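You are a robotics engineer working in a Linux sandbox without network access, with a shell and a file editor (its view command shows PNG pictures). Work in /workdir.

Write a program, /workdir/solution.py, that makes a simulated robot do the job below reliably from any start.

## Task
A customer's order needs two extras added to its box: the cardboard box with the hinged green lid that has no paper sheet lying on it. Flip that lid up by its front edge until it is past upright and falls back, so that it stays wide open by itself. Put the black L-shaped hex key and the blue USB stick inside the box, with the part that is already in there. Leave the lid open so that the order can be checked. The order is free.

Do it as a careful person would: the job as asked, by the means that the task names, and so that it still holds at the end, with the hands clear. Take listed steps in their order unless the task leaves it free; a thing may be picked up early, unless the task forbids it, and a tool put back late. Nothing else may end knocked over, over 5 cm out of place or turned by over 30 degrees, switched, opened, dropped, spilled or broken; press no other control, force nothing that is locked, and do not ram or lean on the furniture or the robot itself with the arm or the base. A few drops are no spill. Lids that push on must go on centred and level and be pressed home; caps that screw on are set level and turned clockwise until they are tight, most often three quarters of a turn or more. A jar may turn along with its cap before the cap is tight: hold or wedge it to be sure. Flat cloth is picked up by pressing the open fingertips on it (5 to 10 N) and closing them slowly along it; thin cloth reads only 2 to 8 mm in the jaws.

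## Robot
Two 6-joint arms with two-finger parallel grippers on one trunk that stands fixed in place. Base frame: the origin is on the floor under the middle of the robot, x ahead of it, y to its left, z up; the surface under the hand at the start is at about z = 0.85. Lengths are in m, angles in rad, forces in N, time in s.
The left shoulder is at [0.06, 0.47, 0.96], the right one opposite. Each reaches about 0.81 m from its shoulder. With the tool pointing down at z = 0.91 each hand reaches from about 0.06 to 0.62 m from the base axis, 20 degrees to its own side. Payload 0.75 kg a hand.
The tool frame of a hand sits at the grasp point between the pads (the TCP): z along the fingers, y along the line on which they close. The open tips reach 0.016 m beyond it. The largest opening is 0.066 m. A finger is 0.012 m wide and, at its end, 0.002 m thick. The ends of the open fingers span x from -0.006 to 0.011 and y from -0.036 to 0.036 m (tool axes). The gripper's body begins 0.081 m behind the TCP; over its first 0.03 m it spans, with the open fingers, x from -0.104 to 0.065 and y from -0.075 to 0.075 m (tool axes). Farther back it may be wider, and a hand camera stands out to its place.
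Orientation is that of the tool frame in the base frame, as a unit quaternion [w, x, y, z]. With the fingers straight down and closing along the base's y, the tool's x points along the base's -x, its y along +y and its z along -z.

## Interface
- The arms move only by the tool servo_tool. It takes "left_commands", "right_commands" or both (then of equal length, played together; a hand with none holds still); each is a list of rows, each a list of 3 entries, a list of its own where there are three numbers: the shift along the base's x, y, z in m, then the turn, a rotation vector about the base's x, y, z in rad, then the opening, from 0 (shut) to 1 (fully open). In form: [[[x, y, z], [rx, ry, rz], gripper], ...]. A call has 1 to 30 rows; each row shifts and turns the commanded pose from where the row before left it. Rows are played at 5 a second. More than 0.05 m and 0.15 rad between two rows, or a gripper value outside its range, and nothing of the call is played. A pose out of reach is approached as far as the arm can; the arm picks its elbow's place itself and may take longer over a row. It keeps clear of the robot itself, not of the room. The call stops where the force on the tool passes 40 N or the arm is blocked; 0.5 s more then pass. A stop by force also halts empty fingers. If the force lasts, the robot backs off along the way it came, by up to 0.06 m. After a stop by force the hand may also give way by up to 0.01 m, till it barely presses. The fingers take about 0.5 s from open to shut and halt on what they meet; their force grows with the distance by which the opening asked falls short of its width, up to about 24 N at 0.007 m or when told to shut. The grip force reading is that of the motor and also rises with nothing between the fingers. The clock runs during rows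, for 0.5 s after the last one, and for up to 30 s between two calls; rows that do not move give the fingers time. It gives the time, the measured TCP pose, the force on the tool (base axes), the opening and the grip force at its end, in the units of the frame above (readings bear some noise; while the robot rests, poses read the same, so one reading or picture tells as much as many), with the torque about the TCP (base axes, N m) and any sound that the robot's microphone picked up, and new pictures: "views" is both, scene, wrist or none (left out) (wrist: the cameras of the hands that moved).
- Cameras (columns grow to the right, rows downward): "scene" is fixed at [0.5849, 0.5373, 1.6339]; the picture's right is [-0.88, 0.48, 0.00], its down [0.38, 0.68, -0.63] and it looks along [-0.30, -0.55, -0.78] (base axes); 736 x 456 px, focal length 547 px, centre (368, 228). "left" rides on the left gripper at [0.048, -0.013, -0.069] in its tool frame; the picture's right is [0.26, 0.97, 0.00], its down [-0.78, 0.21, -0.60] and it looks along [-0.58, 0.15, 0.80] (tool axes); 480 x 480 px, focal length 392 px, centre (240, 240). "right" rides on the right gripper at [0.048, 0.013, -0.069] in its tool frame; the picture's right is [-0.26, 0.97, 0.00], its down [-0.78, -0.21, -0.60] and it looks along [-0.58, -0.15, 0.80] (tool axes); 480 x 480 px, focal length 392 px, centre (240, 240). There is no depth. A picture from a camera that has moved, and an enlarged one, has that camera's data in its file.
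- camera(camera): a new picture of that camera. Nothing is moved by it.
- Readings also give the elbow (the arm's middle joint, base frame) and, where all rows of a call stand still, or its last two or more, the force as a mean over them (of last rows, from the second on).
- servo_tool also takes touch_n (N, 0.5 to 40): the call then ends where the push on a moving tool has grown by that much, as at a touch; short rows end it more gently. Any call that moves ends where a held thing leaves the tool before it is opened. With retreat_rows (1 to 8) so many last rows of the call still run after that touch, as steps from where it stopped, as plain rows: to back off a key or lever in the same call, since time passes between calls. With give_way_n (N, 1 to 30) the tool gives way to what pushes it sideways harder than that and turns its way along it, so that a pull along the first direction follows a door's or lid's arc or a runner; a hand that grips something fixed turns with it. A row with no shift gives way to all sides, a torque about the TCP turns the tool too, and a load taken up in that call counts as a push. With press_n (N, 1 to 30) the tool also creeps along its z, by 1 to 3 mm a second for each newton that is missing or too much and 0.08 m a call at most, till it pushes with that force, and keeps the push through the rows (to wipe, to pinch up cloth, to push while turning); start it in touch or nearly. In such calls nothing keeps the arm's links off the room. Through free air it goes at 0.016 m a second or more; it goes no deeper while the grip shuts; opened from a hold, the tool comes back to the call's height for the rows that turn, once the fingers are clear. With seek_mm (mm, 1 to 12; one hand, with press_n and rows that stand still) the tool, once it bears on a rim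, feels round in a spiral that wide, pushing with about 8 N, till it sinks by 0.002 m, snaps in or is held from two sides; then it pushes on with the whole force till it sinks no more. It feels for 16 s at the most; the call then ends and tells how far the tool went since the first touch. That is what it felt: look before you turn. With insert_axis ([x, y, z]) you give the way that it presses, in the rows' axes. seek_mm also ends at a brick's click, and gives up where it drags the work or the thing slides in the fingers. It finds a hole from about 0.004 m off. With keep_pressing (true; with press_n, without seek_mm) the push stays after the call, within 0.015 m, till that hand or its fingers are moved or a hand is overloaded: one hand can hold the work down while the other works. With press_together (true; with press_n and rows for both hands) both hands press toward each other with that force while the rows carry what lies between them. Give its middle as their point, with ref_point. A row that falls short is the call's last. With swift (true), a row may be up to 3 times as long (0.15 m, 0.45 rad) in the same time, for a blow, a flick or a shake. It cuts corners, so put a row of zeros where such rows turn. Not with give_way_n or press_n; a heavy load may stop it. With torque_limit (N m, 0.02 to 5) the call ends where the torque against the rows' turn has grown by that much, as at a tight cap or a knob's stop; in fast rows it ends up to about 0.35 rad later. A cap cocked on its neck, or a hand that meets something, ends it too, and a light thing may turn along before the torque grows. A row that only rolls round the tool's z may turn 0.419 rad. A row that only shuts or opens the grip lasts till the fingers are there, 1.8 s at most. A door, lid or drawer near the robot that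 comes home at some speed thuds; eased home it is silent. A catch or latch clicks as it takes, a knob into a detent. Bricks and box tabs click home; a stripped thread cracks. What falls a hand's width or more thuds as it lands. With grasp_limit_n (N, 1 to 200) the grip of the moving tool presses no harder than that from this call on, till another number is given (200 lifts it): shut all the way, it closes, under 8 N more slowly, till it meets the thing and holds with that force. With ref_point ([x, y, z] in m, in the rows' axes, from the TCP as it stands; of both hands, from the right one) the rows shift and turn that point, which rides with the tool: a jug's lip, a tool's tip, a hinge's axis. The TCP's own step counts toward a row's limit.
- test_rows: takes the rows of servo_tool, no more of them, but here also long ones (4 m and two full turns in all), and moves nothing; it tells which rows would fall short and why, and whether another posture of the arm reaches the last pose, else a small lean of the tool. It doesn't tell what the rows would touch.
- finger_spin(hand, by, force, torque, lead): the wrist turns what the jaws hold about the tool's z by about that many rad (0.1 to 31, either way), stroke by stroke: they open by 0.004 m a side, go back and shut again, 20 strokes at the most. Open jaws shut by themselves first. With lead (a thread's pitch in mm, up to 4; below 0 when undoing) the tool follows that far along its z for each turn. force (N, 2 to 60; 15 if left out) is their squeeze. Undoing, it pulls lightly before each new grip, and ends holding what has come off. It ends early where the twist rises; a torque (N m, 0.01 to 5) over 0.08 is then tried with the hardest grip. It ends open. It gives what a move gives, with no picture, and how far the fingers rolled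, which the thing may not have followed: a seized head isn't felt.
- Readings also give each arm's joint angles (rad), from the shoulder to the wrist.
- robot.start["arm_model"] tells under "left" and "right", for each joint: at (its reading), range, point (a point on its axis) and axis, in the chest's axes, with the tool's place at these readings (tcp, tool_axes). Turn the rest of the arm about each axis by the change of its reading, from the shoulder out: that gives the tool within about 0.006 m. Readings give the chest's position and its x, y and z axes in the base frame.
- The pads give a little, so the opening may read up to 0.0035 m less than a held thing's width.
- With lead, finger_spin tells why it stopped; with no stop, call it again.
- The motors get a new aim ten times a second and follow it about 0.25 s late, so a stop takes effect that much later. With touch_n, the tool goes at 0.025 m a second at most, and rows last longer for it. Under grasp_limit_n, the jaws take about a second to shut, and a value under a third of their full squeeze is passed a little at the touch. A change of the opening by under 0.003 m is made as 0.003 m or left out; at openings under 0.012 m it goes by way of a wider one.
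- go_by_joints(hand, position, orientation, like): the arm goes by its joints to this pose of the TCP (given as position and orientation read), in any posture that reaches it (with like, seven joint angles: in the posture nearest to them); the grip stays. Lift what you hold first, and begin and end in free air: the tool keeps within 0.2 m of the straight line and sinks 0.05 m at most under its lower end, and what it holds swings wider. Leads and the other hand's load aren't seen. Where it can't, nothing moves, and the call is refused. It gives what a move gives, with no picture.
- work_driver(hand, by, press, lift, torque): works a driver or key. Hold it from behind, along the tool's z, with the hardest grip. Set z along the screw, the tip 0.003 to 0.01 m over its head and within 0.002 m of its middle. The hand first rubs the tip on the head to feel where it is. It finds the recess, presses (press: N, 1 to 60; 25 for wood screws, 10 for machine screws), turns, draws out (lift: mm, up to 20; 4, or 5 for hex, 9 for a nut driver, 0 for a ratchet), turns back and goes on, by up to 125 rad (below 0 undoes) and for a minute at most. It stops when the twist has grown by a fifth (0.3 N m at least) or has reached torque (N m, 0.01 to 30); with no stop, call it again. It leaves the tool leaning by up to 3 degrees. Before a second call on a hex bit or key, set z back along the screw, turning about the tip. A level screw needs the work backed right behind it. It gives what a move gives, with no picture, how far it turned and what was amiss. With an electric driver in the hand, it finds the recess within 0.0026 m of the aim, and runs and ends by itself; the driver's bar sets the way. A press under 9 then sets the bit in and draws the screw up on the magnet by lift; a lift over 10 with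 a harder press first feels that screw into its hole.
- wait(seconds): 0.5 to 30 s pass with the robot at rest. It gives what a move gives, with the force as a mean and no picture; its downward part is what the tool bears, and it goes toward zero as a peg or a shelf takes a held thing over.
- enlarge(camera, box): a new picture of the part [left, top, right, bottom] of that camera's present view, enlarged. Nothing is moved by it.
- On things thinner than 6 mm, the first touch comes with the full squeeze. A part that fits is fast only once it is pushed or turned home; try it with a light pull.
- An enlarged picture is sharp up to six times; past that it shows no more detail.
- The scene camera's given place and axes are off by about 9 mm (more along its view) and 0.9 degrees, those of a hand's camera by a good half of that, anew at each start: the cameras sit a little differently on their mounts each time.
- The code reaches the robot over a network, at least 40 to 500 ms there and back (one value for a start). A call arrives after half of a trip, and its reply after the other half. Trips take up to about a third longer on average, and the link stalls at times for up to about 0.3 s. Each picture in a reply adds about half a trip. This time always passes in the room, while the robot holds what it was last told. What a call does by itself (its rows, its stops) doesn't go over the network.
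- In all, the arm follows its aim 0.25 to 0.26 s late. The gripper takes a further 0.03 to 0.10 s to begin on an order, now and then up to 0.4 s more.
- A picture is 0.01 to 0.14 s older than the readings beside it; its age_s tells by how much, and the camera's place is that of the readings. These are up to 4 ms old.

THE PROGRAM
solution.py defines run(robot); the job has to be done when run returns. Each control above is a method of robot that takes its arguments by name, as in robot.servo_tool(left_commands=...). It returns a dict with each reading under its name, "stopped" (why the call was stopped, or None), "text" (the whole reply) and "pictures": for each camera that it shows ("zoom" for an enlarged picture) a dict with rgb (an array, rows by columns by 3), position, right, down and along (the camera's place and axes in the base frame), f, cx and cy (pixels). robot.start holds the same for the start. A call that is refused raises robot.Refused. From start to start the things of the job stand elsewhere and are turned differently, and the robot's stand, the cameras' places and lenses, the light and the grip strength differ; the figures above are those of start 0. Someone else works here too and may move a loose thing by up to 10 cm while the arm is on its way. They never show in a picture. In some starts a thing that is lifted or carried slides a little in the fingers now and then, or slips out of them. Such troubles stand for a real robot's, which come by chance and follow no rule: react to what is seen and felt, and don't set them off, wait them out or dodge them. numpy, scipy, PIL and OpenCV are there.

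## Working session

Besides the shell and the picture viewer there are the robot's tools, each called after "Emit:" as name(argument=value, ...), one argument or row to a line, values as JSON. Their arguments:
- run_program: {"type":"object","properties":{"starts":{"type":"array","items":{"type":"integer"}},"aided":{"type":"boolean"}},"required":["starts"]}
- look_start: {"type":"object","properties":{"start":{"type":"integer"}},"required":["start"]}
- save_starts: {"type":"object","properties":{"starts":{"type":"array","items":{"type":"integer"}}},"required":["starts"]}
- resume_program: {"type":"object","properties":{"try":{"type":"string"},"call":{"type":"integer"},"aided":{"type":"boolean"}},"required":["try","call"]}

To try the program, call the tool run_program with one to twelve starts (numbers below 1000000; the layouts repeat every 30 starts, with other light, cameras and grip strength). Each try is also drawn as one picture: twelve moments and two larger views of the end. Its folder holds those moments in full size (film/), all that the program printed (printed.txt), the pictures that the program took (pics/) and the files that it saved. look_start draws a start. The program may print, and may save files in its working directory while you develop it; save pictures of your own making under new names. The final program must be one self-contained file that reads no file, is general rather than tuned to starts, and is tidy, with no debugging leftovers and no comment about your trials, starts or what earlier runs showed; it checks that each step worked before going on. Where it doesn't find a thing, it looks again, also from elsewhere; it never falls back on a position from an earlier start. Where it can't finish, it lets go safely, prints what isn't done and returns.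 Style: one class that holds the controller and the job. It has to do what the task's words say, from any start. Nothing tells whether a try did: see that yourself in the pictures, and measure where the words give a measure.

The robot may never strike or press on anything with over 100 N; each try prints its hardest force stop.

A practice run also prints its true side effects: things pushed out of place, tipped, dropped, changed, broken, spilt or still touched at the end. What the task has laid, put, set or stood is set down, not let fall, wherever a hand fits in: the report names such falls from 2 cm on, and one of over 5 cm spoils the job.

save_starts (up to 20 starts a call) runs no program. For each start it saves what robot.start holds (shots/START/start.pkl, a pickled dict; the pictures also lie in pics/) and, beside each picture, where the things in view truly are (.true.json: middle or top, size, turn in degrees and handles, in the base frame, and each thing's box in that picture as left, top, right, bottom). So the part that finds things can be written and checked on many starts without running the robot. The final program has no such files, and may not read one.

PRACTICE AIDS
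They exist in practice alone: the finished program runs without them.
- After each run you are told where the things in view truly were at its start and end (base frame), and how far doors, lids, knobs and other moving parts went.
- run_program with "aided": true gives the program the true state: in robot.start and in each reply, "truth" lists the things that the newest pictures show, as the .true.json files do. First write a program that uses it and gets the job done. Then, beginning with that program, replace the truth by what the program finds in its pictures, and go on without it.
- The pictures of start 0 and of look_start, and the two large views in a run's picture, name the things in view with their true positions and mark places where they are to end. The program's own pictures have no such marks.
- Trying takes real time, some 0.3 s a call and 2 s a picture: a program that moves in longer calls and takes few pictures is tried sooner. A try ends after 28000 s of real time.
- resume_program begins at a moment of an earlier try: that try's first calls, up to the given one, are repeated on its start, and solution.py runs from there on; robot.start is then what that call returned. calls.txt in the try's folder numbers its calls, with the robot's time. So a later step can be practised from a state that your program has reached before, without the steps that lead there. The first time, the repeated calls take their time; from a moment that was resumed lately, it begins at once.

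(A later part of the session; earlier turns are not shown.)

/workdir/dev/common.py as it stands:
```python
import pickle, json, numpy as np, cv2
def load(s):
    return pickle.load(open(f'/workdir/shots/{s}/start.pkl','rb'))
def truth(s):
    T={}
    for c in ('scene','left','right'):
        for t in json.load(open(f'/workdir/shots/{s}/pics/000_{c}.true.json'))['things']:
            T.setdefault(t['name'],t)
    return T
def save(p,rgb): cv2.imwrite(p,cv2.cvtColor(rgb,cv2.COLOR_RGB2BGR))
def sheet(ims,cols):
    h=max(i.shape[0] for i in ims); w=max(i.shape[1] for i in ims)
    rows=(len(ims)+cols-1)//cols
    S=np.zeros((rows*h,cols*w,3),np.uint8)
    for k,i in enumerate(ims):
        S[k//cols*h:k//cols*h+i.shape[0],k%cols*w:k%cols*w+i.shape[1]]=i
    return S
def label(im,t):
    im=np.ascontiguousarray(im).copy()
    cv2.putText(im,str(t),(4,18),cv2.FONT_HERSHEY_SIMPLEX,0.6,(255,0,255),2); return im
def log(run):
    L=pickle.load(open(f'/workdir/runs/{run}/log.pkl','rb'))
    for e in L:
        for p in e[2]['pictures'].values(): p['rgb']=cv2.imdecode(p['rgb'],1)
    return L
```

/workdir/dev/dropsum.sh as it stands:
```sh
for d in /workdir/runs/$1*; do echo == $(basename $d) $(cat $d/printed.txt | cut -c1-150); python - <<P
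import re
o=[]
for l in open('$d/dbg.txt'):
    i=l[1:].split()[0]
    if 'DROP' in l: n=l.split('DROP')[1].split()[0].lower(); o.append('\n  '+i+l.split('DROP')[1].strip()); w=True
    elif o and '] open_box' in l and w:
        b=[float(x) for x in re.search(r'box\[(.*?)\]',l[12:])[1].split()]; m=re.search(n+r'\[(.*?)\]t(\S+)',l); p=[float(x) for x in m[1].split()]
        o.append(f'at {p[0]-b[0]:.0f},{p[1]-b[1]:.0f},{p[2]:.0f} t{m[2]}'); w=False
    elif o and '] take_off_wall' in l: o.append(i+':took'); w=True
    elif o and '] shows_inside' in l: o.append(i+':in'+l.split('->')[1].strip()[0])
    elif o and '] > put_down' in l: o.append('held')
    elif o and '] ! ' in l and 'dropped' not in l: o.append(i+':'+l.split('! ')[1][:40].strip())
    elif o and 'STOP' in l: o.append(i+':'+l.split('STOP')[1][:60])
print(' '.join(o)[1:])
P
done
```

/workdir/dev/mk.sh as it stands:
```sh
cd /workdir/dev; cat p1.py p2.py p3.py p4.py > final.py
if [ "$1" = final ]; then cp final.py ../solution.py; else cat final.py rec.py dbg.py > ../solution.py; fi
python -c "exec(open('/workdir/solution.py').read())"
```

Emit:
run_program(
  starts=[61,63,64,66],
  aided=true,
)

```text
start 61: the program ran to its end; ended at 406 s after 266 calls; force stops 0; side effects: usb stick was dropped, not set down; hex key was let fall 5 cm into its place; usb stick was let fall 6 cm into its place; picture: runs/027_start61/film.png
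truly, at the start (base frame, m): large stock box lid middle [0.356, 0.05, 0.91], turned to -0.0 degrees (shut 0.0, open 165.0); hex key middle [0.423, 0.312, 0.852], turned 24.0 degrees; usb stick middle [0.342, -0.282, 0.854], turned 43.0 degrees; large stock box middle [0.36, 0.05, 0.88], turned -90.0 degrees; rubber stamp middle [0.53, -0.09, 0.889], turned -82.0 degrees; kitchen scale tare button middle [0.527, 0.021, 0.869], slid to -0.0 (shut 0.0, open 0.002); ink pad middle [0.59, -0.19, 0.858], turned -94.0 degrees; pen middle [0.59, 0.22, 0.855], turned -10.0 degrees; kitchen scale middle [0.61, 0.08, 0.859], turned -87.0 degrees
truly, at the end (base frame, m): large stock box lid middle [0.492, 0.036, 0.928], turned to 165.0 degrees (shut 0.0, open 165.0); hex key middle [0.386, 0.103, 0.854], turned 4.0 degrees; large stock box top [0.38, 0.048, 0.852], turned -96.0 degrees; usb stick middle [0.381, -0.096, 0.859], turned 110.0 degrees; demo flyer middle [0.385, 0.47, 0.85], its own corners [[0.3, 0.373, 0.85], [0.448, 0.358, 0.85], [0.47, 0.567, 0.85], [0.322, 0.582, 0.85]], 100% lying open; lid middle [0.54, -0.51, 1.06], turned -70.0 degrees; index card middle [0.53, -0.37, 0.851], turned -85.0 degrees; rubber stamp middle [0.53, -0.09, 0.889], turned -82.0 degrees; ink pad middle [0.59, -0.19, 0.858], turned -94.0 degrees; water bottle middle [0.54, -0.51, 0.956], turned -70.0 degrees; grey laptop right key middle [0.625, 0.373, 0.873], slid to -0.0 (shut 0.0, open 0.002); grey laptop down key middle [0.625, 0.391, 0.873], slid to -0.0 (shut 0.0, open 0.002); pen middle [0.59, 0.22, 0.855], turned -10.0 degrees; grey laptop end key middle [0.642, 0.373, 0.873], slid to -0.0 (shut 0.0, open 0.002); large guide block middle [0.38, 0.048, 0.87], turned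 -94.0 degrees; large stock box middle [0.38, 0.048, 0.88], turned -96.0 degrees
truly, parts that move: large stock box lid turns from 0 (shut) to 165 (open) degrees: -0 at the start, -0 to 165 on the way, 165 at the end; kitchen scale tare button slides from 0 (shut) to 2 (open) mm: -0 at the start, -0 to -0 on the way, -0 at the end; grey laptop up key slides from 0 (shut) to 2 (open) mm: -0 at the start, -0 to -0 on the way, -0 at the end; grey laptop down key slides from 0 (shut) to 2 (open) mm: -0 at the start, -0 to -0 on the way, -0 at the end; grey laptop left key slides from 0 (shut) to 2 (open) mm: -0 at the start, -0 to -0 on the way, -0 at the end; grey laptop right key slides from 0 (shut) to 2 (open) mm: -0 at the start, -0 to -0 on the way, -0 at the end; grey laptop end key slides from 0 (shut) to 2 (open) mm: -0 at the start, -0 to -0 on the way, -0 at the end; grey laptop shift key slides from 0 (shut) to 2 (open) mm: -0 at the start, -0 to -0 on the way, -0 at the end
Not done: putting the hex key into the box: the hex key shows neither on the table nor in the box.
Not done: putting the USB stick into the box: the USB stick shows neither on the table nor in the box.

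start 63: the program ran to its end; ended at 1107 s after 721 calls; force stops 1, the hardest at 40 N; side effects: ink pad was pushed out of place; stock box was pushed out of place; stamp was pushed out of place; usb stick was dropped, not set down; usb stick was let fall 8 cm into its place; picture: runs/027_start63/film.png
truly, at the start (base frame, m): large stock box lid middle [0.356, 0.05, 0.91], turned to -0.0 degrees (shut 0.0, open 165.0); hex key middle [0.35, 0.249, 0.852], turned 103.0 degrees; usb stick middle [0.345, -0.117, 0.854], turned -44.0 degrees; large stock box middle [0.36, 0.05, 0.88], turned -90.0 degrees; rubber stamp middle [0.53, -0.09, 0.889], turned -82.0 degrees; kitchen scale tare button middle [0.527, 0.021, 0.869], slid to -0.0 (shut 0.0, open 0.002); demo flyer middle [0.385, 0.47, 0.85], its own corners [[0.3, 0.373, 0.85], [0.448, 0.358, 0.85], [0.47, 0.567, 0.85], [0.322, 0.582, 0.85]], 100% lying open; pen middle [0.59, 0.22, 0.855], turned -10.0 degrees; ink pad middle [0.59, -0.19, 0.858], turned -94.0 degrees; kitchen scale middle [0.61, 0.08, 0.859], turned -87.0 degrees; grey laptop right key middle [0.625, 0.373, 0.873], slid to -0.0 (shut 0.0, open 0.002)
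truly, at the end (base frame, m): large stock box lid middle [0.429, -0.133, 0.936], turned to 165.0 degrees (shut 0.0, open 165.0); hex key middle [0.461, -0.031, 0.902], turned 143.0 degrees; large stock box top [0.442, -0.019, 0.862], turned 177.0 degrees; usb stick middle [0.327, -0.037, 0.854], turned 124.0 degrees; demo flyer middle [0.385, 0.47, 0.85], its own corners [[0.3, 0.373, 0.85], [0.448, 0.358, 0.85], [0.47, 0.567, 0.85], [0.322, 0.582, 0.85]], 100% lying open; rubber stamp middle [0.515, -0.218, 0.889], turned -92.0 degrees; index card middle [0.532, -0.397, 0.851], turned -104.0 degrees; ink pad middle [0.595, -0.257, 0.858], turned -42.0 degrees; large guide block middle [0.442, -0.021, 0.88], turned -180.0 degrees; large stock box middle [0.439, -0.02, 0.89], turned 177.0 degrees; pen middle [0.59, 0.22, 0.855], turned -10.0 degrees; grey laptop right key middle [0.625, 0.373, 0.873], slid to -0.0 (shut 0.0, open 0.002); grey laptop down key middle [0.625, 0.391, 0.873], slid to -0.0 (shut 0.0, open 0.002); grey laptop up key middle [0.624, 0.409, 0.873], slid to -0.0 (shut 0.0, open 0.002); grey laptop left key middle [0.624, 0.427, 0.873], slid to -0.0 (shut 0.0, open 0.002); grey laptop ctrl key middle [0.624, 0.444, 0.873], slid to -0.0 (shut 0.0, open 0.002)
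truly, parts that move: large stock box lid turns from 0 (shut) to 165 (open) degrees: -0 at the start, -0 to 165 on the way, 165 at the end; kitchen scale tare button slides from 0 (shut) to 2 (open) mm: -0 at the start, -0 to -0 on the way, -0 at the end; grey laptop right key slides from 0 (shut) to 2 (open) mm: -0 at the start, -0 to -0 on the way, -0 at the end; grey laptop up key slides from 0 (shut) to 2 (open) mm: -0 at the start, -0 to -0 on the way, -0 at the end; grey laptop down key slides from 0 (shut) to 2 (open) mm: -0 at the start, -0 to -0 on the way, -0 at the end; grey laptop left key slides from 0 (shut) to 2 (open) mm: -0 at the start, -0 to -0 on the way, -0 at the end; grey laptop ctrl key slides from 0 (shut) to 2 (open) mm: -0 at the start, -0 to -0 on the way, -0 at the end; grey laptop alt key slides from 0 (shut) to 2 (open) mm: -0 at the start, -0 to -0 on the way, -0 at the end
Not done: putting the hex key into the box: the hex key shows neither on the table nor in the box.
Not done: putting the USB stick into the box: the right arm was stopped on its way.

start 64: the program ran to its end; ended at 481 s after 275 calls; force stops 1, the hardest at 40 N; side effects: usb stick was dropped, not set down; hex key was let fall 4 cm into its place; usb stick was let fall 5 cm into its place; picture: runs/027_start64/film.png
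truly, at the start (base frame, m): large stock box lid middle [0.356, 0.05, 0.91], turned to -0.0 degrees (shut 0.0, open 165.0); hex key middle [0.319, 0.196, 0.852], turned 144.0 degrees; usb stick middle [0.397, -0.102, 0.854], turned -106.0 degrees; large stock box middle [0.36, 0.05, 0.88], turned -90.0 degrees; rubber stamp middle [0.53, -0.09, 0.889], turned -82.0 degrees; kitchen scale tare button middle [0.527, 0.021, 0.869], slid to -0.0 (shut 0.0, open 0.002); demo flyer middle [0.385, 0.47, 0.85], its own corners [[0.3, 0.373, 0.85], [0.448, 0.358, 0.85], [0.47, 0.567, 0.85], [0.322, 0.582, 0.85]], 100% lying open; pen middle [0.59, 0.22, 0.855], turned -10.0 degrees; ink pad middle [0.59, -0.19, 0.858], turned -94.0 degrees; kitchen scale middle [0.61, 0.08, 0.859], turned -87.0 degrees
truly, at the end (base frame, m): large stock box lid middle [0.486, 0.046, 0.932], turned to 161.6 degrees (shut 0.0, open 165.0); hex key middle [0.388, 0.105, 0.891], turned 84.0 degrees; large stock box top [0.375, 0.049, 0.852], turned -92.0 degrees; usb stick middle [0.361, -0.02, 0.881], turned -117.0 degrees; demo flyer middle [0.385, 0.47, 0.85], its own corners [[0.3, 0.373, 0.85], [0.448, 0.358, 0.85], [0.47, 0.567, 0.85], [0.322, 0.582, 0.85]], 100% lying open; index card middle [0.53, -0.37, 0.851], turned -85.0 degrees; rubber stamp middle [0.53, -0.09, 0.889], turned -82.0 degrees; ink pad middle [0.59, -0.19, 0.858], turned -94.0 degrees; water bottle middle [0.54, -0.51, 0.956], turned -70.0 degrees; large guide block middle [0.375, 0.049, 0.87], turned -89.0 degrees; large stock box middle [0.375, 0.049, 0.88], turned -92.0 degrees; grey laptop right key middle [0.625, 0.373, 0.873], slid to -0.0 (shut 0.0, open 0.002); pen middle [0.59, 0.22, 0.855], turned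 -10.0 degrees; grey laptop end key middle [0.642, 0.373, 0.873], slid to -0.0 (shut 0.0, open 0.002); grey laptop shift key middle [0.642, 0.407, 0.873], slid to -0.0 (shut 0.0, open 0.002); grey laptop pgdn key middle [0.66, 0.373, 0.873], slid to -0.0 (shut 0.0, open 0.002)
truly, parts that move: large stock box lid turns from 0 (shut) to 165 (open) degrees: -0 at the start, -0 to 161.6 on the way, 161.6 at the end; kitchen scale tare button slides from 0 (shut) to 2 (open) mm: -0 at the start, -0 to -0 on the way, -0 at the end; grey laptop down key slides from 0 (shut) to 2 (open) mm: -0 at the start, -0 to -0 on the way, -0 at the end; grey laptop up key slides from 0 (shut) to 2 (open) mm: -0 at the start, -0 to -0 on the way, -0 at the end; grey laptop right key slides from 0 (shut) to 2 (open) mm: -0 at the start, -0 to -0 on the way, -0 at the end; grey laptop left key slides from 0 (shut) to 2 (open) mm: -0 at the start, -0 to -0 on the way, -0 at the end; grey laptop ctrl key slides from 0 (shut) to 2 (open) mm: -0 at the start, -0 to -0 on the way, -0 at the end; grey laptop alt key slides from 0 (shut) to 2 (open) mm: -0 at the start, -0 to -0 on the way, -0 at the end
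Not done: putting the hex key into the box: dropped.
Not done: putting the USB stick into the box: the USB stick shows neither on the table nor in the box.

start 66: the program ran to its end; ended at 452 s after 266 calls; force stops 0; side effects: usb stick was dropped, not set down; usb stick was let fall 6 cm into its place; picture: runs/027_start66/film.png
truly, at the start (base frame, m): large stock box lid middle [0.356, 0.1, 0.91], turned to -0.0 degrees (shut 0.0, open 165.0); hex key middle [0.408, 0.285, 0.852], turned -46.0 degrees; usb stick middle [0.308, -0.219, 0.854], turned 169.0 degrees; large stock box middle [0.36, 0.1, 0.88], turned -90.0 degrees; kitchen scale tare button middle [0.527, 0.071, 0.869], slid to -0.0 (shut 0.0, open 0.002); rubber stamp middle [0.53, -0.04, 0.889], turned -82.0 degrees; pen middle [0.59, 0.27, 0.855], turned -10.0 degrees; kitchen scale middle [0.61, 0.13, 0.859], turned -87.0 degrees; ink pad middle [0.59, -0.14, 0.858], turned -94.0 degrees; demo flyer middle [0.385, 0.52, 0.85], its own corners [[0.3, 0.423, 0.85], [0.448, 0.408, 0.85], [0.47, 0.617, 0.85], [0.322, 0.632, 0.85]], 100% lying open
truly, at the end (base frame, m): large stock box lid middle [0.465, 0.09, 0.929], turned to 165.0 degrees (shut 0.0, open 165.0); hex key middle [0.37, 0.11, 0.89], turned -84.0 degrees; large stock box top [0.353, 0.088, 0.852], turned -89.0 degrees; usb stick middle [0.343, 0.017, 0.881], turned -91.0 degrees; demo flyer middle [0.385, 0.52, 0.85], its own corners [[0.3, 0.423, 0.85], [0.448, 0.408, 0.85], [0.47, 0.617, 0.85], [0.322, 0.632, 0.85]], 100% lying open; lid middle [0.54, -0.46, 1.06], turned -70.0 degrees; index card middle [0.53, -0.32, 0.851], turned -85.0 degrees; rubber stamp middle [0.53, -0.04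, 0.889], turned -82.0 degrees; ink pad middle [0.59, -0.14, 0.858], turned -94.0 degrees; water bottle middle [0.54, -0.46, 0.956], turned -70.0 degrees; large guide block middle [0.352, 0.088, 0.87], turned -86.0 degrees; large stock box middle [0.353, 0.088, 0.88], turned -89.0 degrees; pen middle [0.59, 0.27, 0.855], turned -10.0 degrees; grey laptop shift key middle [0.642, 0.457, 0.873], slid to -0.0 (shut 0.0, open 0.002); grey laptop enter key middle [0.66, 0.452, 0.873], slid to -0.0 (shut 0.0, open 0.002); grey laptop space key middle [0.623, 0.572, 0.873], slid to -0.0 (shut 0.0, open 0.002)
truly, parts that move: large stock box lid turns from 0 (shut) to 165 (open) degrees: -0 at the start, -0 to 165 on the way, 165 at the end; kitchen scale tare button slides from 0 (shut) to 2 (open) mm: -0 at the start, -0 to -0 on the way, -0 at the end; grey laptop right key slides from 0 (shut) to 2 (open) mm: -0 at the start, -0 to -0 on the way, -0 at the end; grey laptop down key slides from 0 (shut) to 2 (open) mm: -0 at the start, -0 to -0 on the way, -0 at the end; grey laptop up key slides from 0 (shut) to 2 (open) mm: -0 at the start, -0 to -0 on the way, -0 at the end; grey laptop end key slides from 0 (shut) to 2 (open) mm: -0 at the start, -0 to -0 on the way, -0 at the end; grey laptop shift key slides from 0 (shut) to 2 (open) mm: -0 at the start, -0 to -0 on the way, -0 at the end; grey laptop pgdn key slides from 0 (shut) to 2 (open) mm: -0 at the start, -0 to -0 on the way, -0 at the end
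Not done: putting the USB stick into the box: the USB stick shows neither on the table nor in the box.
```

```bash
cd /workdir; bash dev/mk.sh final; bash dev/dropsum.sh 027
```

```text
== 027_start61 Not done: putting the hex key into the box: the hex key shows neither on the table nor in the box. Not done: putting the USB stick into the box: the USB stick shows neither on the table nor in the box.
  45hex key 1 at 11,138,852 t0 51:inF 70:pick the fingers missed the hex key  box 76:inF 
  93hex key -15 at 17,68,908 t23 held 113:took at 56,184,852 t0 116:inF 
  137hex key -29 at 6,55,854 t180 143:inF 189:pack the hex key shows neither on the ta 
  209USB stick 15 at 1,-144,859 t90 215:inF 265:pack the USB stick shows neither on the
== 027_start63 Not done: putting the hex key into the box: the hex key shows neither on the table nor in the box. Not done: putting the USB stick into the box: the right arm was stopped on its way.
  42hex key 17 at 47,84,852 t0 48:inF 54: stopped in row 2 (left hand): the force on the tool passed  54:pick the left arm was stopped on its way 60:inF 75:pick the fingers missed the hex key  box 81:inF 91:pick the fingers missed the hex key  box 97:inF 
  113hex key -8 at 28,98,875 t99 held 131:took at 47,233,852 t180 134:inF 
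  150hex key -28 at 26,69,906 t161 156:inF 206:pack the hex key shows neither on the ta 
  227USB stick 13 at 7,-95,854 t0 233:inF 
  261USB stick -16 369:locate the right arm was stopped on its 388:locate the right arm was stopped on its 493:locate the right arm was stopped on its 512:locate the right arm was stopped on its 609:locate the right arm was stopped on its 620:locate the right arm was stopped on its 631:locate the right arm was stopped on its 720:locate the right arm was stopped on its 720:open_box the right arm was stopped on it 720:pack the right arm was stopped on its wa
== 027_start64 Not done: putting the hex key into the box: dropped. Not done: putting the USB stick into the box: the USB stick shows neither on the table nor in the box.
  45hex key 10 at 27,100,897 t88 held 63:took at 24,208,852 t0 66:inF 79: stopped in row 2 (left hand): the held thing left the tool; 79:carry the hex key slipped out of the fin 79:put_in_box the hex key slipped out of th 85:inF 102:carry the hex key slipped out of the fin 102:put_in_box the hex key slipped out of th 108:inF 115:pick the hex key is no longer where it w 121:inF 
  145hex key -13 at 17,48,889 t90 held 162:took at 45,166,852 t180 165:inF 176: stopped in row 1 (left hand): the force on the tool passed  
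  182hex key -25 at 13,56,891 t85 
  208USB stick 5 at 8,-128,854 t180 213:inF 
  230USB stick -8 at -14,-69,881 t75 235:inF 274:pack the USB stick shows neither on the
== 027_start66 Not done: putting the USB stick into the box: the USB stick shows neither on the table nor in the box.
  43hex key 17 at 38,102,875 t84 held 60:took at 36,244,852 t180 63:inF 
  79hex key -12 at 10,70,909 t156 held 96:took at 8,191,852 t180 99:inF 
  115hex key -32 at 8,68,908 t158 held 134:took at 3,182,852 t180 137:inF 143:pick the hex key is no longer where it w 149:inF 180:inT 
  200USB stick 14 at 11,-155,854 t180 206:inF 
  223USB stick -8 at -10,-71,881 t105 228:inF 265:pack the USB stick shows neither on the
```

```bash
cd /workdir/dev; grep -vE "\] (fit|share_of_top|choose|hold|carry|> locate|likely)" ../runs/027_start63/dbg.txt | awk -F'[[ ]' '$2>=258 && $2<=372' | sed -E 's/tilt \[[^]]*\] //g; s/hex\[.*//; s/  +/ /g' | cut -c1-170 | grep -vE "spot.*None" | head -36; python - <<'E'
from common import *
L=log('027_start63'); ims=[]
C=[i for i,e in enumerate(L) if e[0]=='camera' and e[1]['camera']!='scene']
for i in [156,233]+[i for i in C if i>261][:6]:
    ims.append(label(cv2.resize(list(L[i][2]['pictures'].values())[0]['rgb'],(300,300),interpolation=cv2.INTER_AREA),i))
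save('/workdir/v/a.png',sheet(ims,4))
E
```

```text
[261 435s] DROP USB stick -16
[261 435s] ! put_in_box dropped box[439. -20.] lid 165.0 
[263 438s] let_go (right) -> None tcp [353.7 -37.7 992.3] gap 43.7 F [-1.9 -1.1 -7.8] 
[263 438s] > open_box (right)
[284 470s] spot (view, open box, <[528. -0.4 850. ] yaw -28 s 0.51 h ->) -> <[471.7 16.2 842.5] yaw -4 s 0.70 h 1> 
[288 475s] spot (view, open box, <[471.7 16.2 842.5] yaw -4 s 0.70 h 1>) -> <[460.8 -40.5 849.8] yaw -3 s 0.85 h 2> 
[306 498s] spot (view, open box, <[480. 20.6 850. ] yaw -12 s 0.56 h ->) -> <[456.3 -44.8 849.2] yaw -3 s 0.84 h 2> 
[316 512s] spot (view, open box, <[600. 2.6 850. ] yaw -12 s 0.60 h ->) -> <[643.5 18.5 850.8] yaw 6 s 0.89 h 2> 
[318 514s] spot (view, open box, <[643.5 18.5 850.8] yaw 6 s 0.89 h 2>) -> <[645.7 44.5 843.9] yaw 3 s 0.68 h 1> 
[342 550s] spot (view, open box, <[498. 62.6 850. ] yaw 0 s 0.55 h ->) -> <[460.8 -41.4 850.1] yaw -3 s 0.85 h 2> 
[356 572s] spot (view, open box, <[ 534. -261.4 850. ] yaw 48 s 0.54 h ->) -> <[ 543.6 -301.3 850.1] yaw 48 s 0.68 h 2> 
[369 596s] ! locate the right arm was stopped on its way box[439. -20.] lid 165.0 
```

View /workdir/v/a.png

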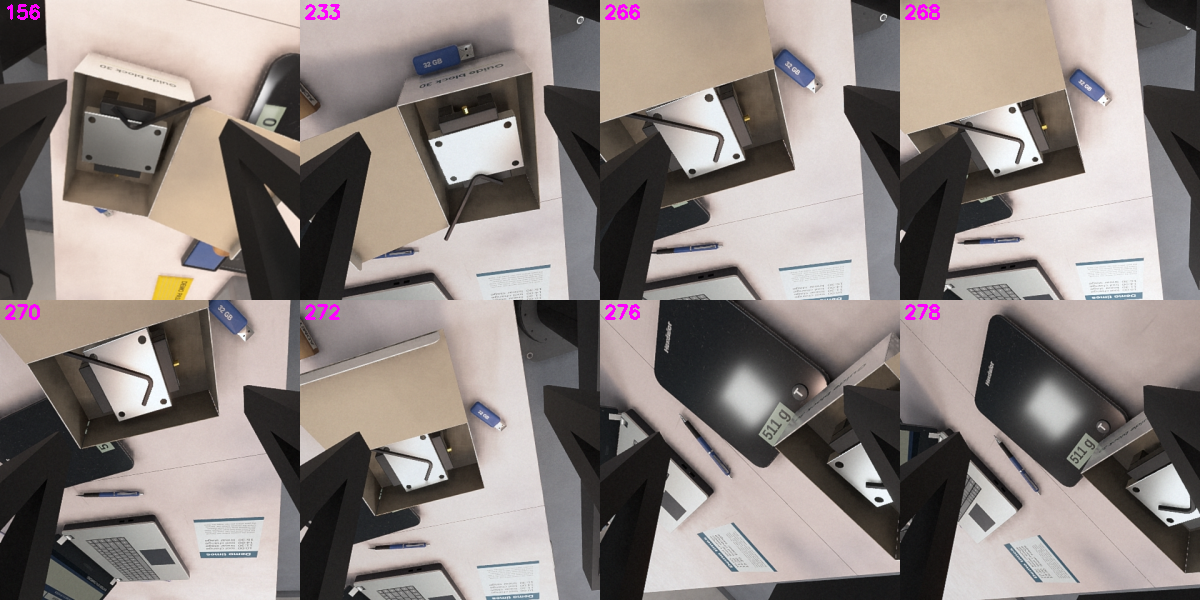

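```bash
cd /workdir; ls; ls dev; wc -l dev/p*.py; ls -d */ | tail -20
```

```text
dev
pics
runs
shots
solution.py
start0
v
a.py
common.py
ctl.py
dbg.py
drop.py
dropsum.sh
ev.py
final.py
fing.py
fing2.py
head.py
inside.py
kin.py
marg.py
mk.sh
neg.py
off.py
old
p1.py
p2.py
p3.py
p4.py
probe.py
re106.py
rec.py
replay.py
scenes.py
sh.py
show.sh
solution_v1.py
sum.py
t1.py
vis.py
wall.py
x1.py
  104 dev/p1.py
  122 dev/p2.py
  238 dev/p3.py
  465 dev/p4.py
   20 dev/probe.py
  949 total
dev/
pics/
runs/
shots/
start0/
v/
```

```bash
cd /workdir; cat dev/p1.py dev/p2.py
```

```text
"""Flip the green lid of the box open and lay the hex key and the USB stick inside."""
from functools import partial
from itertools import count, product
from types import SimpleNamespace

import cv2
import numpy as np
from scipy.optimize import least_squares
from scipy.spatial.transform import Rotation

HANDS = ("left", "right")
SIDE = {"left": 1, "right": -1}
OTHER = {"left": "right", "right": "left"}
UP = np.array([0.0, 0.0, 1.0])
DOWN = np.diag([-1.0, 1.0, -1.0])
PLAY = np.array([2, 14, 7, 2.5, 3.5, 3]) * 1e-3  # how far each joint trails its aim
FULL_GAP = 0.066
HAND = 0.2  # from the wrist to the TCP
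REACH = 0.572  # from the shoulder to the wrist, with the elbow still bent
TIP = np.array([0.0047, 0.0, 0.016])  # middle of the fingers' ends, tool axes
HOOK = np.array([-0.0003, 0.0, 0.016])  # the edge of their ends that leads when they lean

TABLE = 0.85
BOX_X, BOX_Y, BOX_Z = 0.0555, 0.084, 0.061  # half depth, half width, height
LID = 2 * BOX_X
PART_TOP = 0.038  # the part in the box, above the table
LIFT, SWING, WIDE_OPEN = 58, 158, 148  # degrees: the lid is drawn up, is carried over, counts as open
TRIES = 8
SURVEY = ((0.22, 0.14, 0.0), (0.22, 0.32, 0.0), (0.4, 0.24, -1.2), (0.3, 0.2, 1.0), (0.2, 0.05, -0.4))  # x, y, yaw

DARK, GREEN, BLUE, TAN = range(4)  # colour channels of a view


def turn(vector):
    return Rotation.from_rotvec(vector).as_matrix()


def angle_axis(matrix):
    return Rotation.from_matrix(matrix).as_rotvec()


def about_z(yaw):
    return turn([0, 0, yaw])


def facing(yaw=0.0, pitch=0.0):
    """Tool axes for fingers that point down and lean forward, in the direction yaw, by pitch."""
    return about_z(yaw) @ turn([0, -pitch, 0]) @ DOWN


def changed(record, **values):
    """A copy of a place or a view with other values."""
    return SimpleNamespace(**{**vars(record), **values})


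def outline(corners, height):
    """The edges of a level polygon. Every edge has the thing on its left."""
    points = np.array([[x, y, height] for x, y in corners])
    return np.stack([points, np.roll(points, -1, axis=0)], axis=1)


def rectangle(half_x, half_y, height):
    return outline([(-half_x, -half_y), (half_x, -half_y), (half_x, half_y), (-half_x, half_y)], height)


KEY_EDGES = outline([(-0.057, -0.0027), (0.038, -0.0027), (0.038, 0.0333), (0.0326, 0.0333),
                     (0.0326, 0.0027), (-0.057, 0.0027)], 0.0025)
RIM_EDGES = rectangle(BOX_X, BOX_Y, BOX_Z)
WALL_EDGES = np.array([[[-BOX_X, BOX_Y, BOX_Z], [-BOX_X, BOX_Y, 0]],
                       [[-BOX_X, BOX_Y, 0], [-BOX_X, -BOX_Y, 0]],
                       [[-BOX_X, -BOX_Y, 0], [-BOX_X, -BOX_Y, BOX_Z]]])

# forms: the outline, lying either way up. channels, contrast: what sets it off. grid, inside, outside:
# where the search samples it. width: of its thickest part. yaws: the turns to try. likely, sure: the
# scores that a search and a fit must reach. tilt: how far a fit may correct the hand's tilt.
# grips: where it can be taken, and which way it runs there. held: the gaps that it gives in the jaws.
# berth: where its middle is laid in the box.
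SHUT_BOX = SimpleNamespace(
    name="box with the green lid", forms=[RIM_EDGES], channels=[GREEN, DARK], contrast=0.08, grid=0.004, inside=0.012,
    outside=0.012, width=LID, yaws=np.radians(np.arange(-48, 49, 6)), likely=0.2, sure=0.45, tilt=0.05)
OPEN_BOX = SimpleNamespace(
    name="open box", forms=[RIM_EDGES], channels=[DARK, TAN], contrast=0.12, grid=0.003, inside=0.007,
    outside=0.009, width=LID, yaws=np.radians(np.arange(-48, 49, 4)), likely=0.5, sure=0.65, tilt=0.05)
KEY = SimpleNamespace(
    name="hex key", forms=[KEY_EDGES, KEY_EDGES[:, ::-1] * [1, -1, 1]], channels=[DARK], contrast=0.2,
    grid=0.002, inside=0.0027, outside=0.007, width=0.006, yaws=np.radians(np.arange(0, 360, 4)),
    likely=0.62, sure=0.72, tilt=0.03, grips=(0.0, -0.015, 0.015, -0.035), opening=0.024,
    held=(0.001, 0.009), berth=(0.014, 0.0))
KEY_ARM = SimpleNamespace(
    name="key's long arm", forms=[rectangle(0.03, 0.0027, 0.0025)[::2]], channels=[DARK], contrast=0.15,
    grid=0.001, inside=0.0027, outside=0.004, width=0.006, yaws=np.radians(np.arange(0, 180, 4)), likely=0.6)
STICK = SimpleNamespace(
    name="USB stick", forms=[rectangle(0.023, 0.0093, 0.0055)], channels=[BLUE], contrast=0.15,
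    grid=0.0015, inside=0.003, outside=0.005, width=0.02, yaws=np.radians(np.arange(0, 180, 6)),
    likely=0.45, sure=0.5, tilt=0.03, grips=(0.0, -0.01, 0.01), opening=0.038,
    held=(0.005, 0.024), berth=(-0.024, 0.012))


class Job:
    """Controller and job: arm model and motion, seeing, the lid, the two extras.

    Whatever does not work raises RuntimeError, which the step that it belongs to takes as a cause to try again.
    """

    def __init__(self, robot):
        self.robot = robot
        self.state = dict(robot.start)
        chest, axes = np.array(self.state["chest position"]), np.array(self.state["chest axes"]).T
        self.arms = {}
        for hand in HANDS:
            model = robot.start["arm_model"][hand]
            live = np.linalg.norm(model["axis"], axis=1) > 0.5
            directions = np.array(model["axis"])[live] @ axes.T
            self.arms[hand] = SimpleNamespace(
                live=live, at=np.array(model["at"])[live],
                points=np.array(model["point"])[live] @ axes.T + chest,
                directions=directions / np.linalg.norm(directions, axis=1)[:, None],
                shoulder=axes @ model["point"][1] + chest, tcp=axes @ model["tcp"] + chest,
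                tool=Rotation.from_matrix(axes @ np.array(model["tool_axes"]).T).as_matrix(),
                trail=np.zeros(6), opening=1.0, tilt=np.zeros(3),
                camera=None, camera_shift=np.zeros(3), calibrated=False, darkness=np.inf)
            self.arms[hand].aim = self.joints(hand)
        self.box = None
        self.last_seen = {}
        self.lifted = set()

    # ------------------------------------------------------------------ arm model and motion

    def joints(self, hand):
        return np.array(self.state[hand + "_joint angles"])[self.arms[hand].live]

    def pose(self, hand):
        w, x, y, z = self.state[hand + "_orientation"]
        return np.array(self.state[hand + "_position"]), Rotation.from_quat([x, y, z, w]).as_matrix()

    def gap(self, hand):
        return self.state[hand + "_finger_gap"]

    def forward(self, hand, joints):
        """Place, axes and Jacobian of the tool at these joint angles."""
        arm = self.arms[hand]
        axes, shift, points, directions = np.eye(3), np.zeros(3), [], []
        for point, direction, change in zip(arm.points, arm.directions,
                                            turn(arm.directions * (joints - arm.at)[:, None])):
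            points.append(axes @ point + shift)
            directions.append(axes @ direction)
            shift = shift + axes @ (point - change @ point)
            axes = axes @ change
        tcp = axes @ arm.tcp + shift
        return tcp, axes @ arm.tool, np.hstack([np.cross(directions, tcp - points), directions]).T

    def inverse(self, hand, tcp, tool, joints):
        """Joint angles for a pose, near the given ones, or None if it is out of reach."""
        for _ in range(40):
            place, axes, jacobian = self.forward(hand, joints)
            error = np.r_[tcp - place, angle_axis(tool @ axes.T)]
            if np.abs(error).max() < 1e-5:
                return joints
            change = np.linalg.solve(jacobian.T @ jacobian + 1e-5 * np.eye(6), jacobian.T @ error)
            joints = joints + change / max(1, np.abs(change).max() / 0.3)
        return None

    def play(self, hand, rows, **options):
        """Play rows; False if the call was stopped or refused."""
        for first in range(0, len(rows), 30):
            try:
                self.state.update(self.robot.servo_tool(**{hand + "_commands": rows[first:first + 30]}, **options))
            except self.robot.Refused as refusal:
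                self.state["stopped"] = str(refusal) or "refused"
            if self.state["stopped"]:
                self.arms[hand].aim = self.joints(hand) + PLAY * self.arms[hand].trail
                return False
        return True

    def hold(self, hand, steps, gap=None, **options):
        """Rows that stand still, while the fingers go to a gap or the tool feels its way."""
        if gap is not None:
            self.arms[hand].opening = min(gap / FULL_GAP, 1.0)
        return self.play(hand, [[[0, 0, 0], [0, 0, 0], self.arms[hand].opening]] * steps, **options)

    def follow(self, hand, poses, **options):
        """Pass through poses, a row each, leading every joint by what it trails."""
        joints = self.joints(hand)
        now = self.inverse(hand, *self.pose(hand), joints)
        joints = joints if now is None else now
        aim, trail, rows = self.arms[hand].aim, self.arms[hand].trail, []
        place, axes, _ = self.forward(hand, aim)
        for tcp, tool in poses:
            goal = self.inverse(hand, tcp, tool, joints)
            if goal is None:
                break
            way = np.where(np.abs(goal - joints) > 0.002, np.sign(goal - joints), trail)
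            aim, trail, joints = aim + goal - joints + PLAY * (way - trail), way, goal
            new_place, new_axes, _ = self.forward(hand, aim)
            shift, spin = new_place - place, angle_axis(new_axes @ axes.T)
            parts = int(max(np.linalg.norm(shift) / 0.049, np.linalg.norm(spin) / 0.148)) + 1
            rows += [[(shift / parts).tolist(), (spin / parts).tolist(), self.arms[hand].opening]] * parts
            place, axes = new_place, new_axes
        self.arms[hand].aim, self.arms[hand].trail = aim, trail
        return self.play(hand, rows, **options) and goal is not None

    @staticmethod
    def lean_and_yaw(tool):
        """Split tool axes into the turn that leans the fingers off straight down, and a yaw."""
        axis = np.cross(-UP, tool[:, 2])
        lean = axis * np.arccos(np.clip(-tool[2, 2], -1, 1)) / max(np.linalg.norm(axis), 1e-9)
        upright = turn(-lean) @ tool
        return np.r_[lean[:2], np.arctan2(-upright[1, 0], -upright[0, 0])]

    def go(self, hand, tcp, tool=None, within=None, step=0.03, **options):
        """Go straight to a pose, and correct what is left if that is more than within."""
        tool = self.pose(hand)[1] if tool is None else tool
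        for attempt in range(4):
            place, axes = self.pose(hand)
            if attempt and (within is None or np.linalg.norm(tcp - place) < within):
                break
            first, last = self.lean_and_yaw(axes), self.lean_and_yaw(tool)
            steps = int(max(np.linalg.norm(tcp - place) / step, np.linalg.norm(last - first) / 0.12)) + 1
            poses = []
            for t in np.arange(1, steps + 1) / steps:
                x, y, yaw = first + t * (last - first)
                poses.append((place + t * (tcp - place), turn([x, y, 0]) @ facing(yaw)))
            if not self.follow(hand, poses, **options):
                return False
        return True
```

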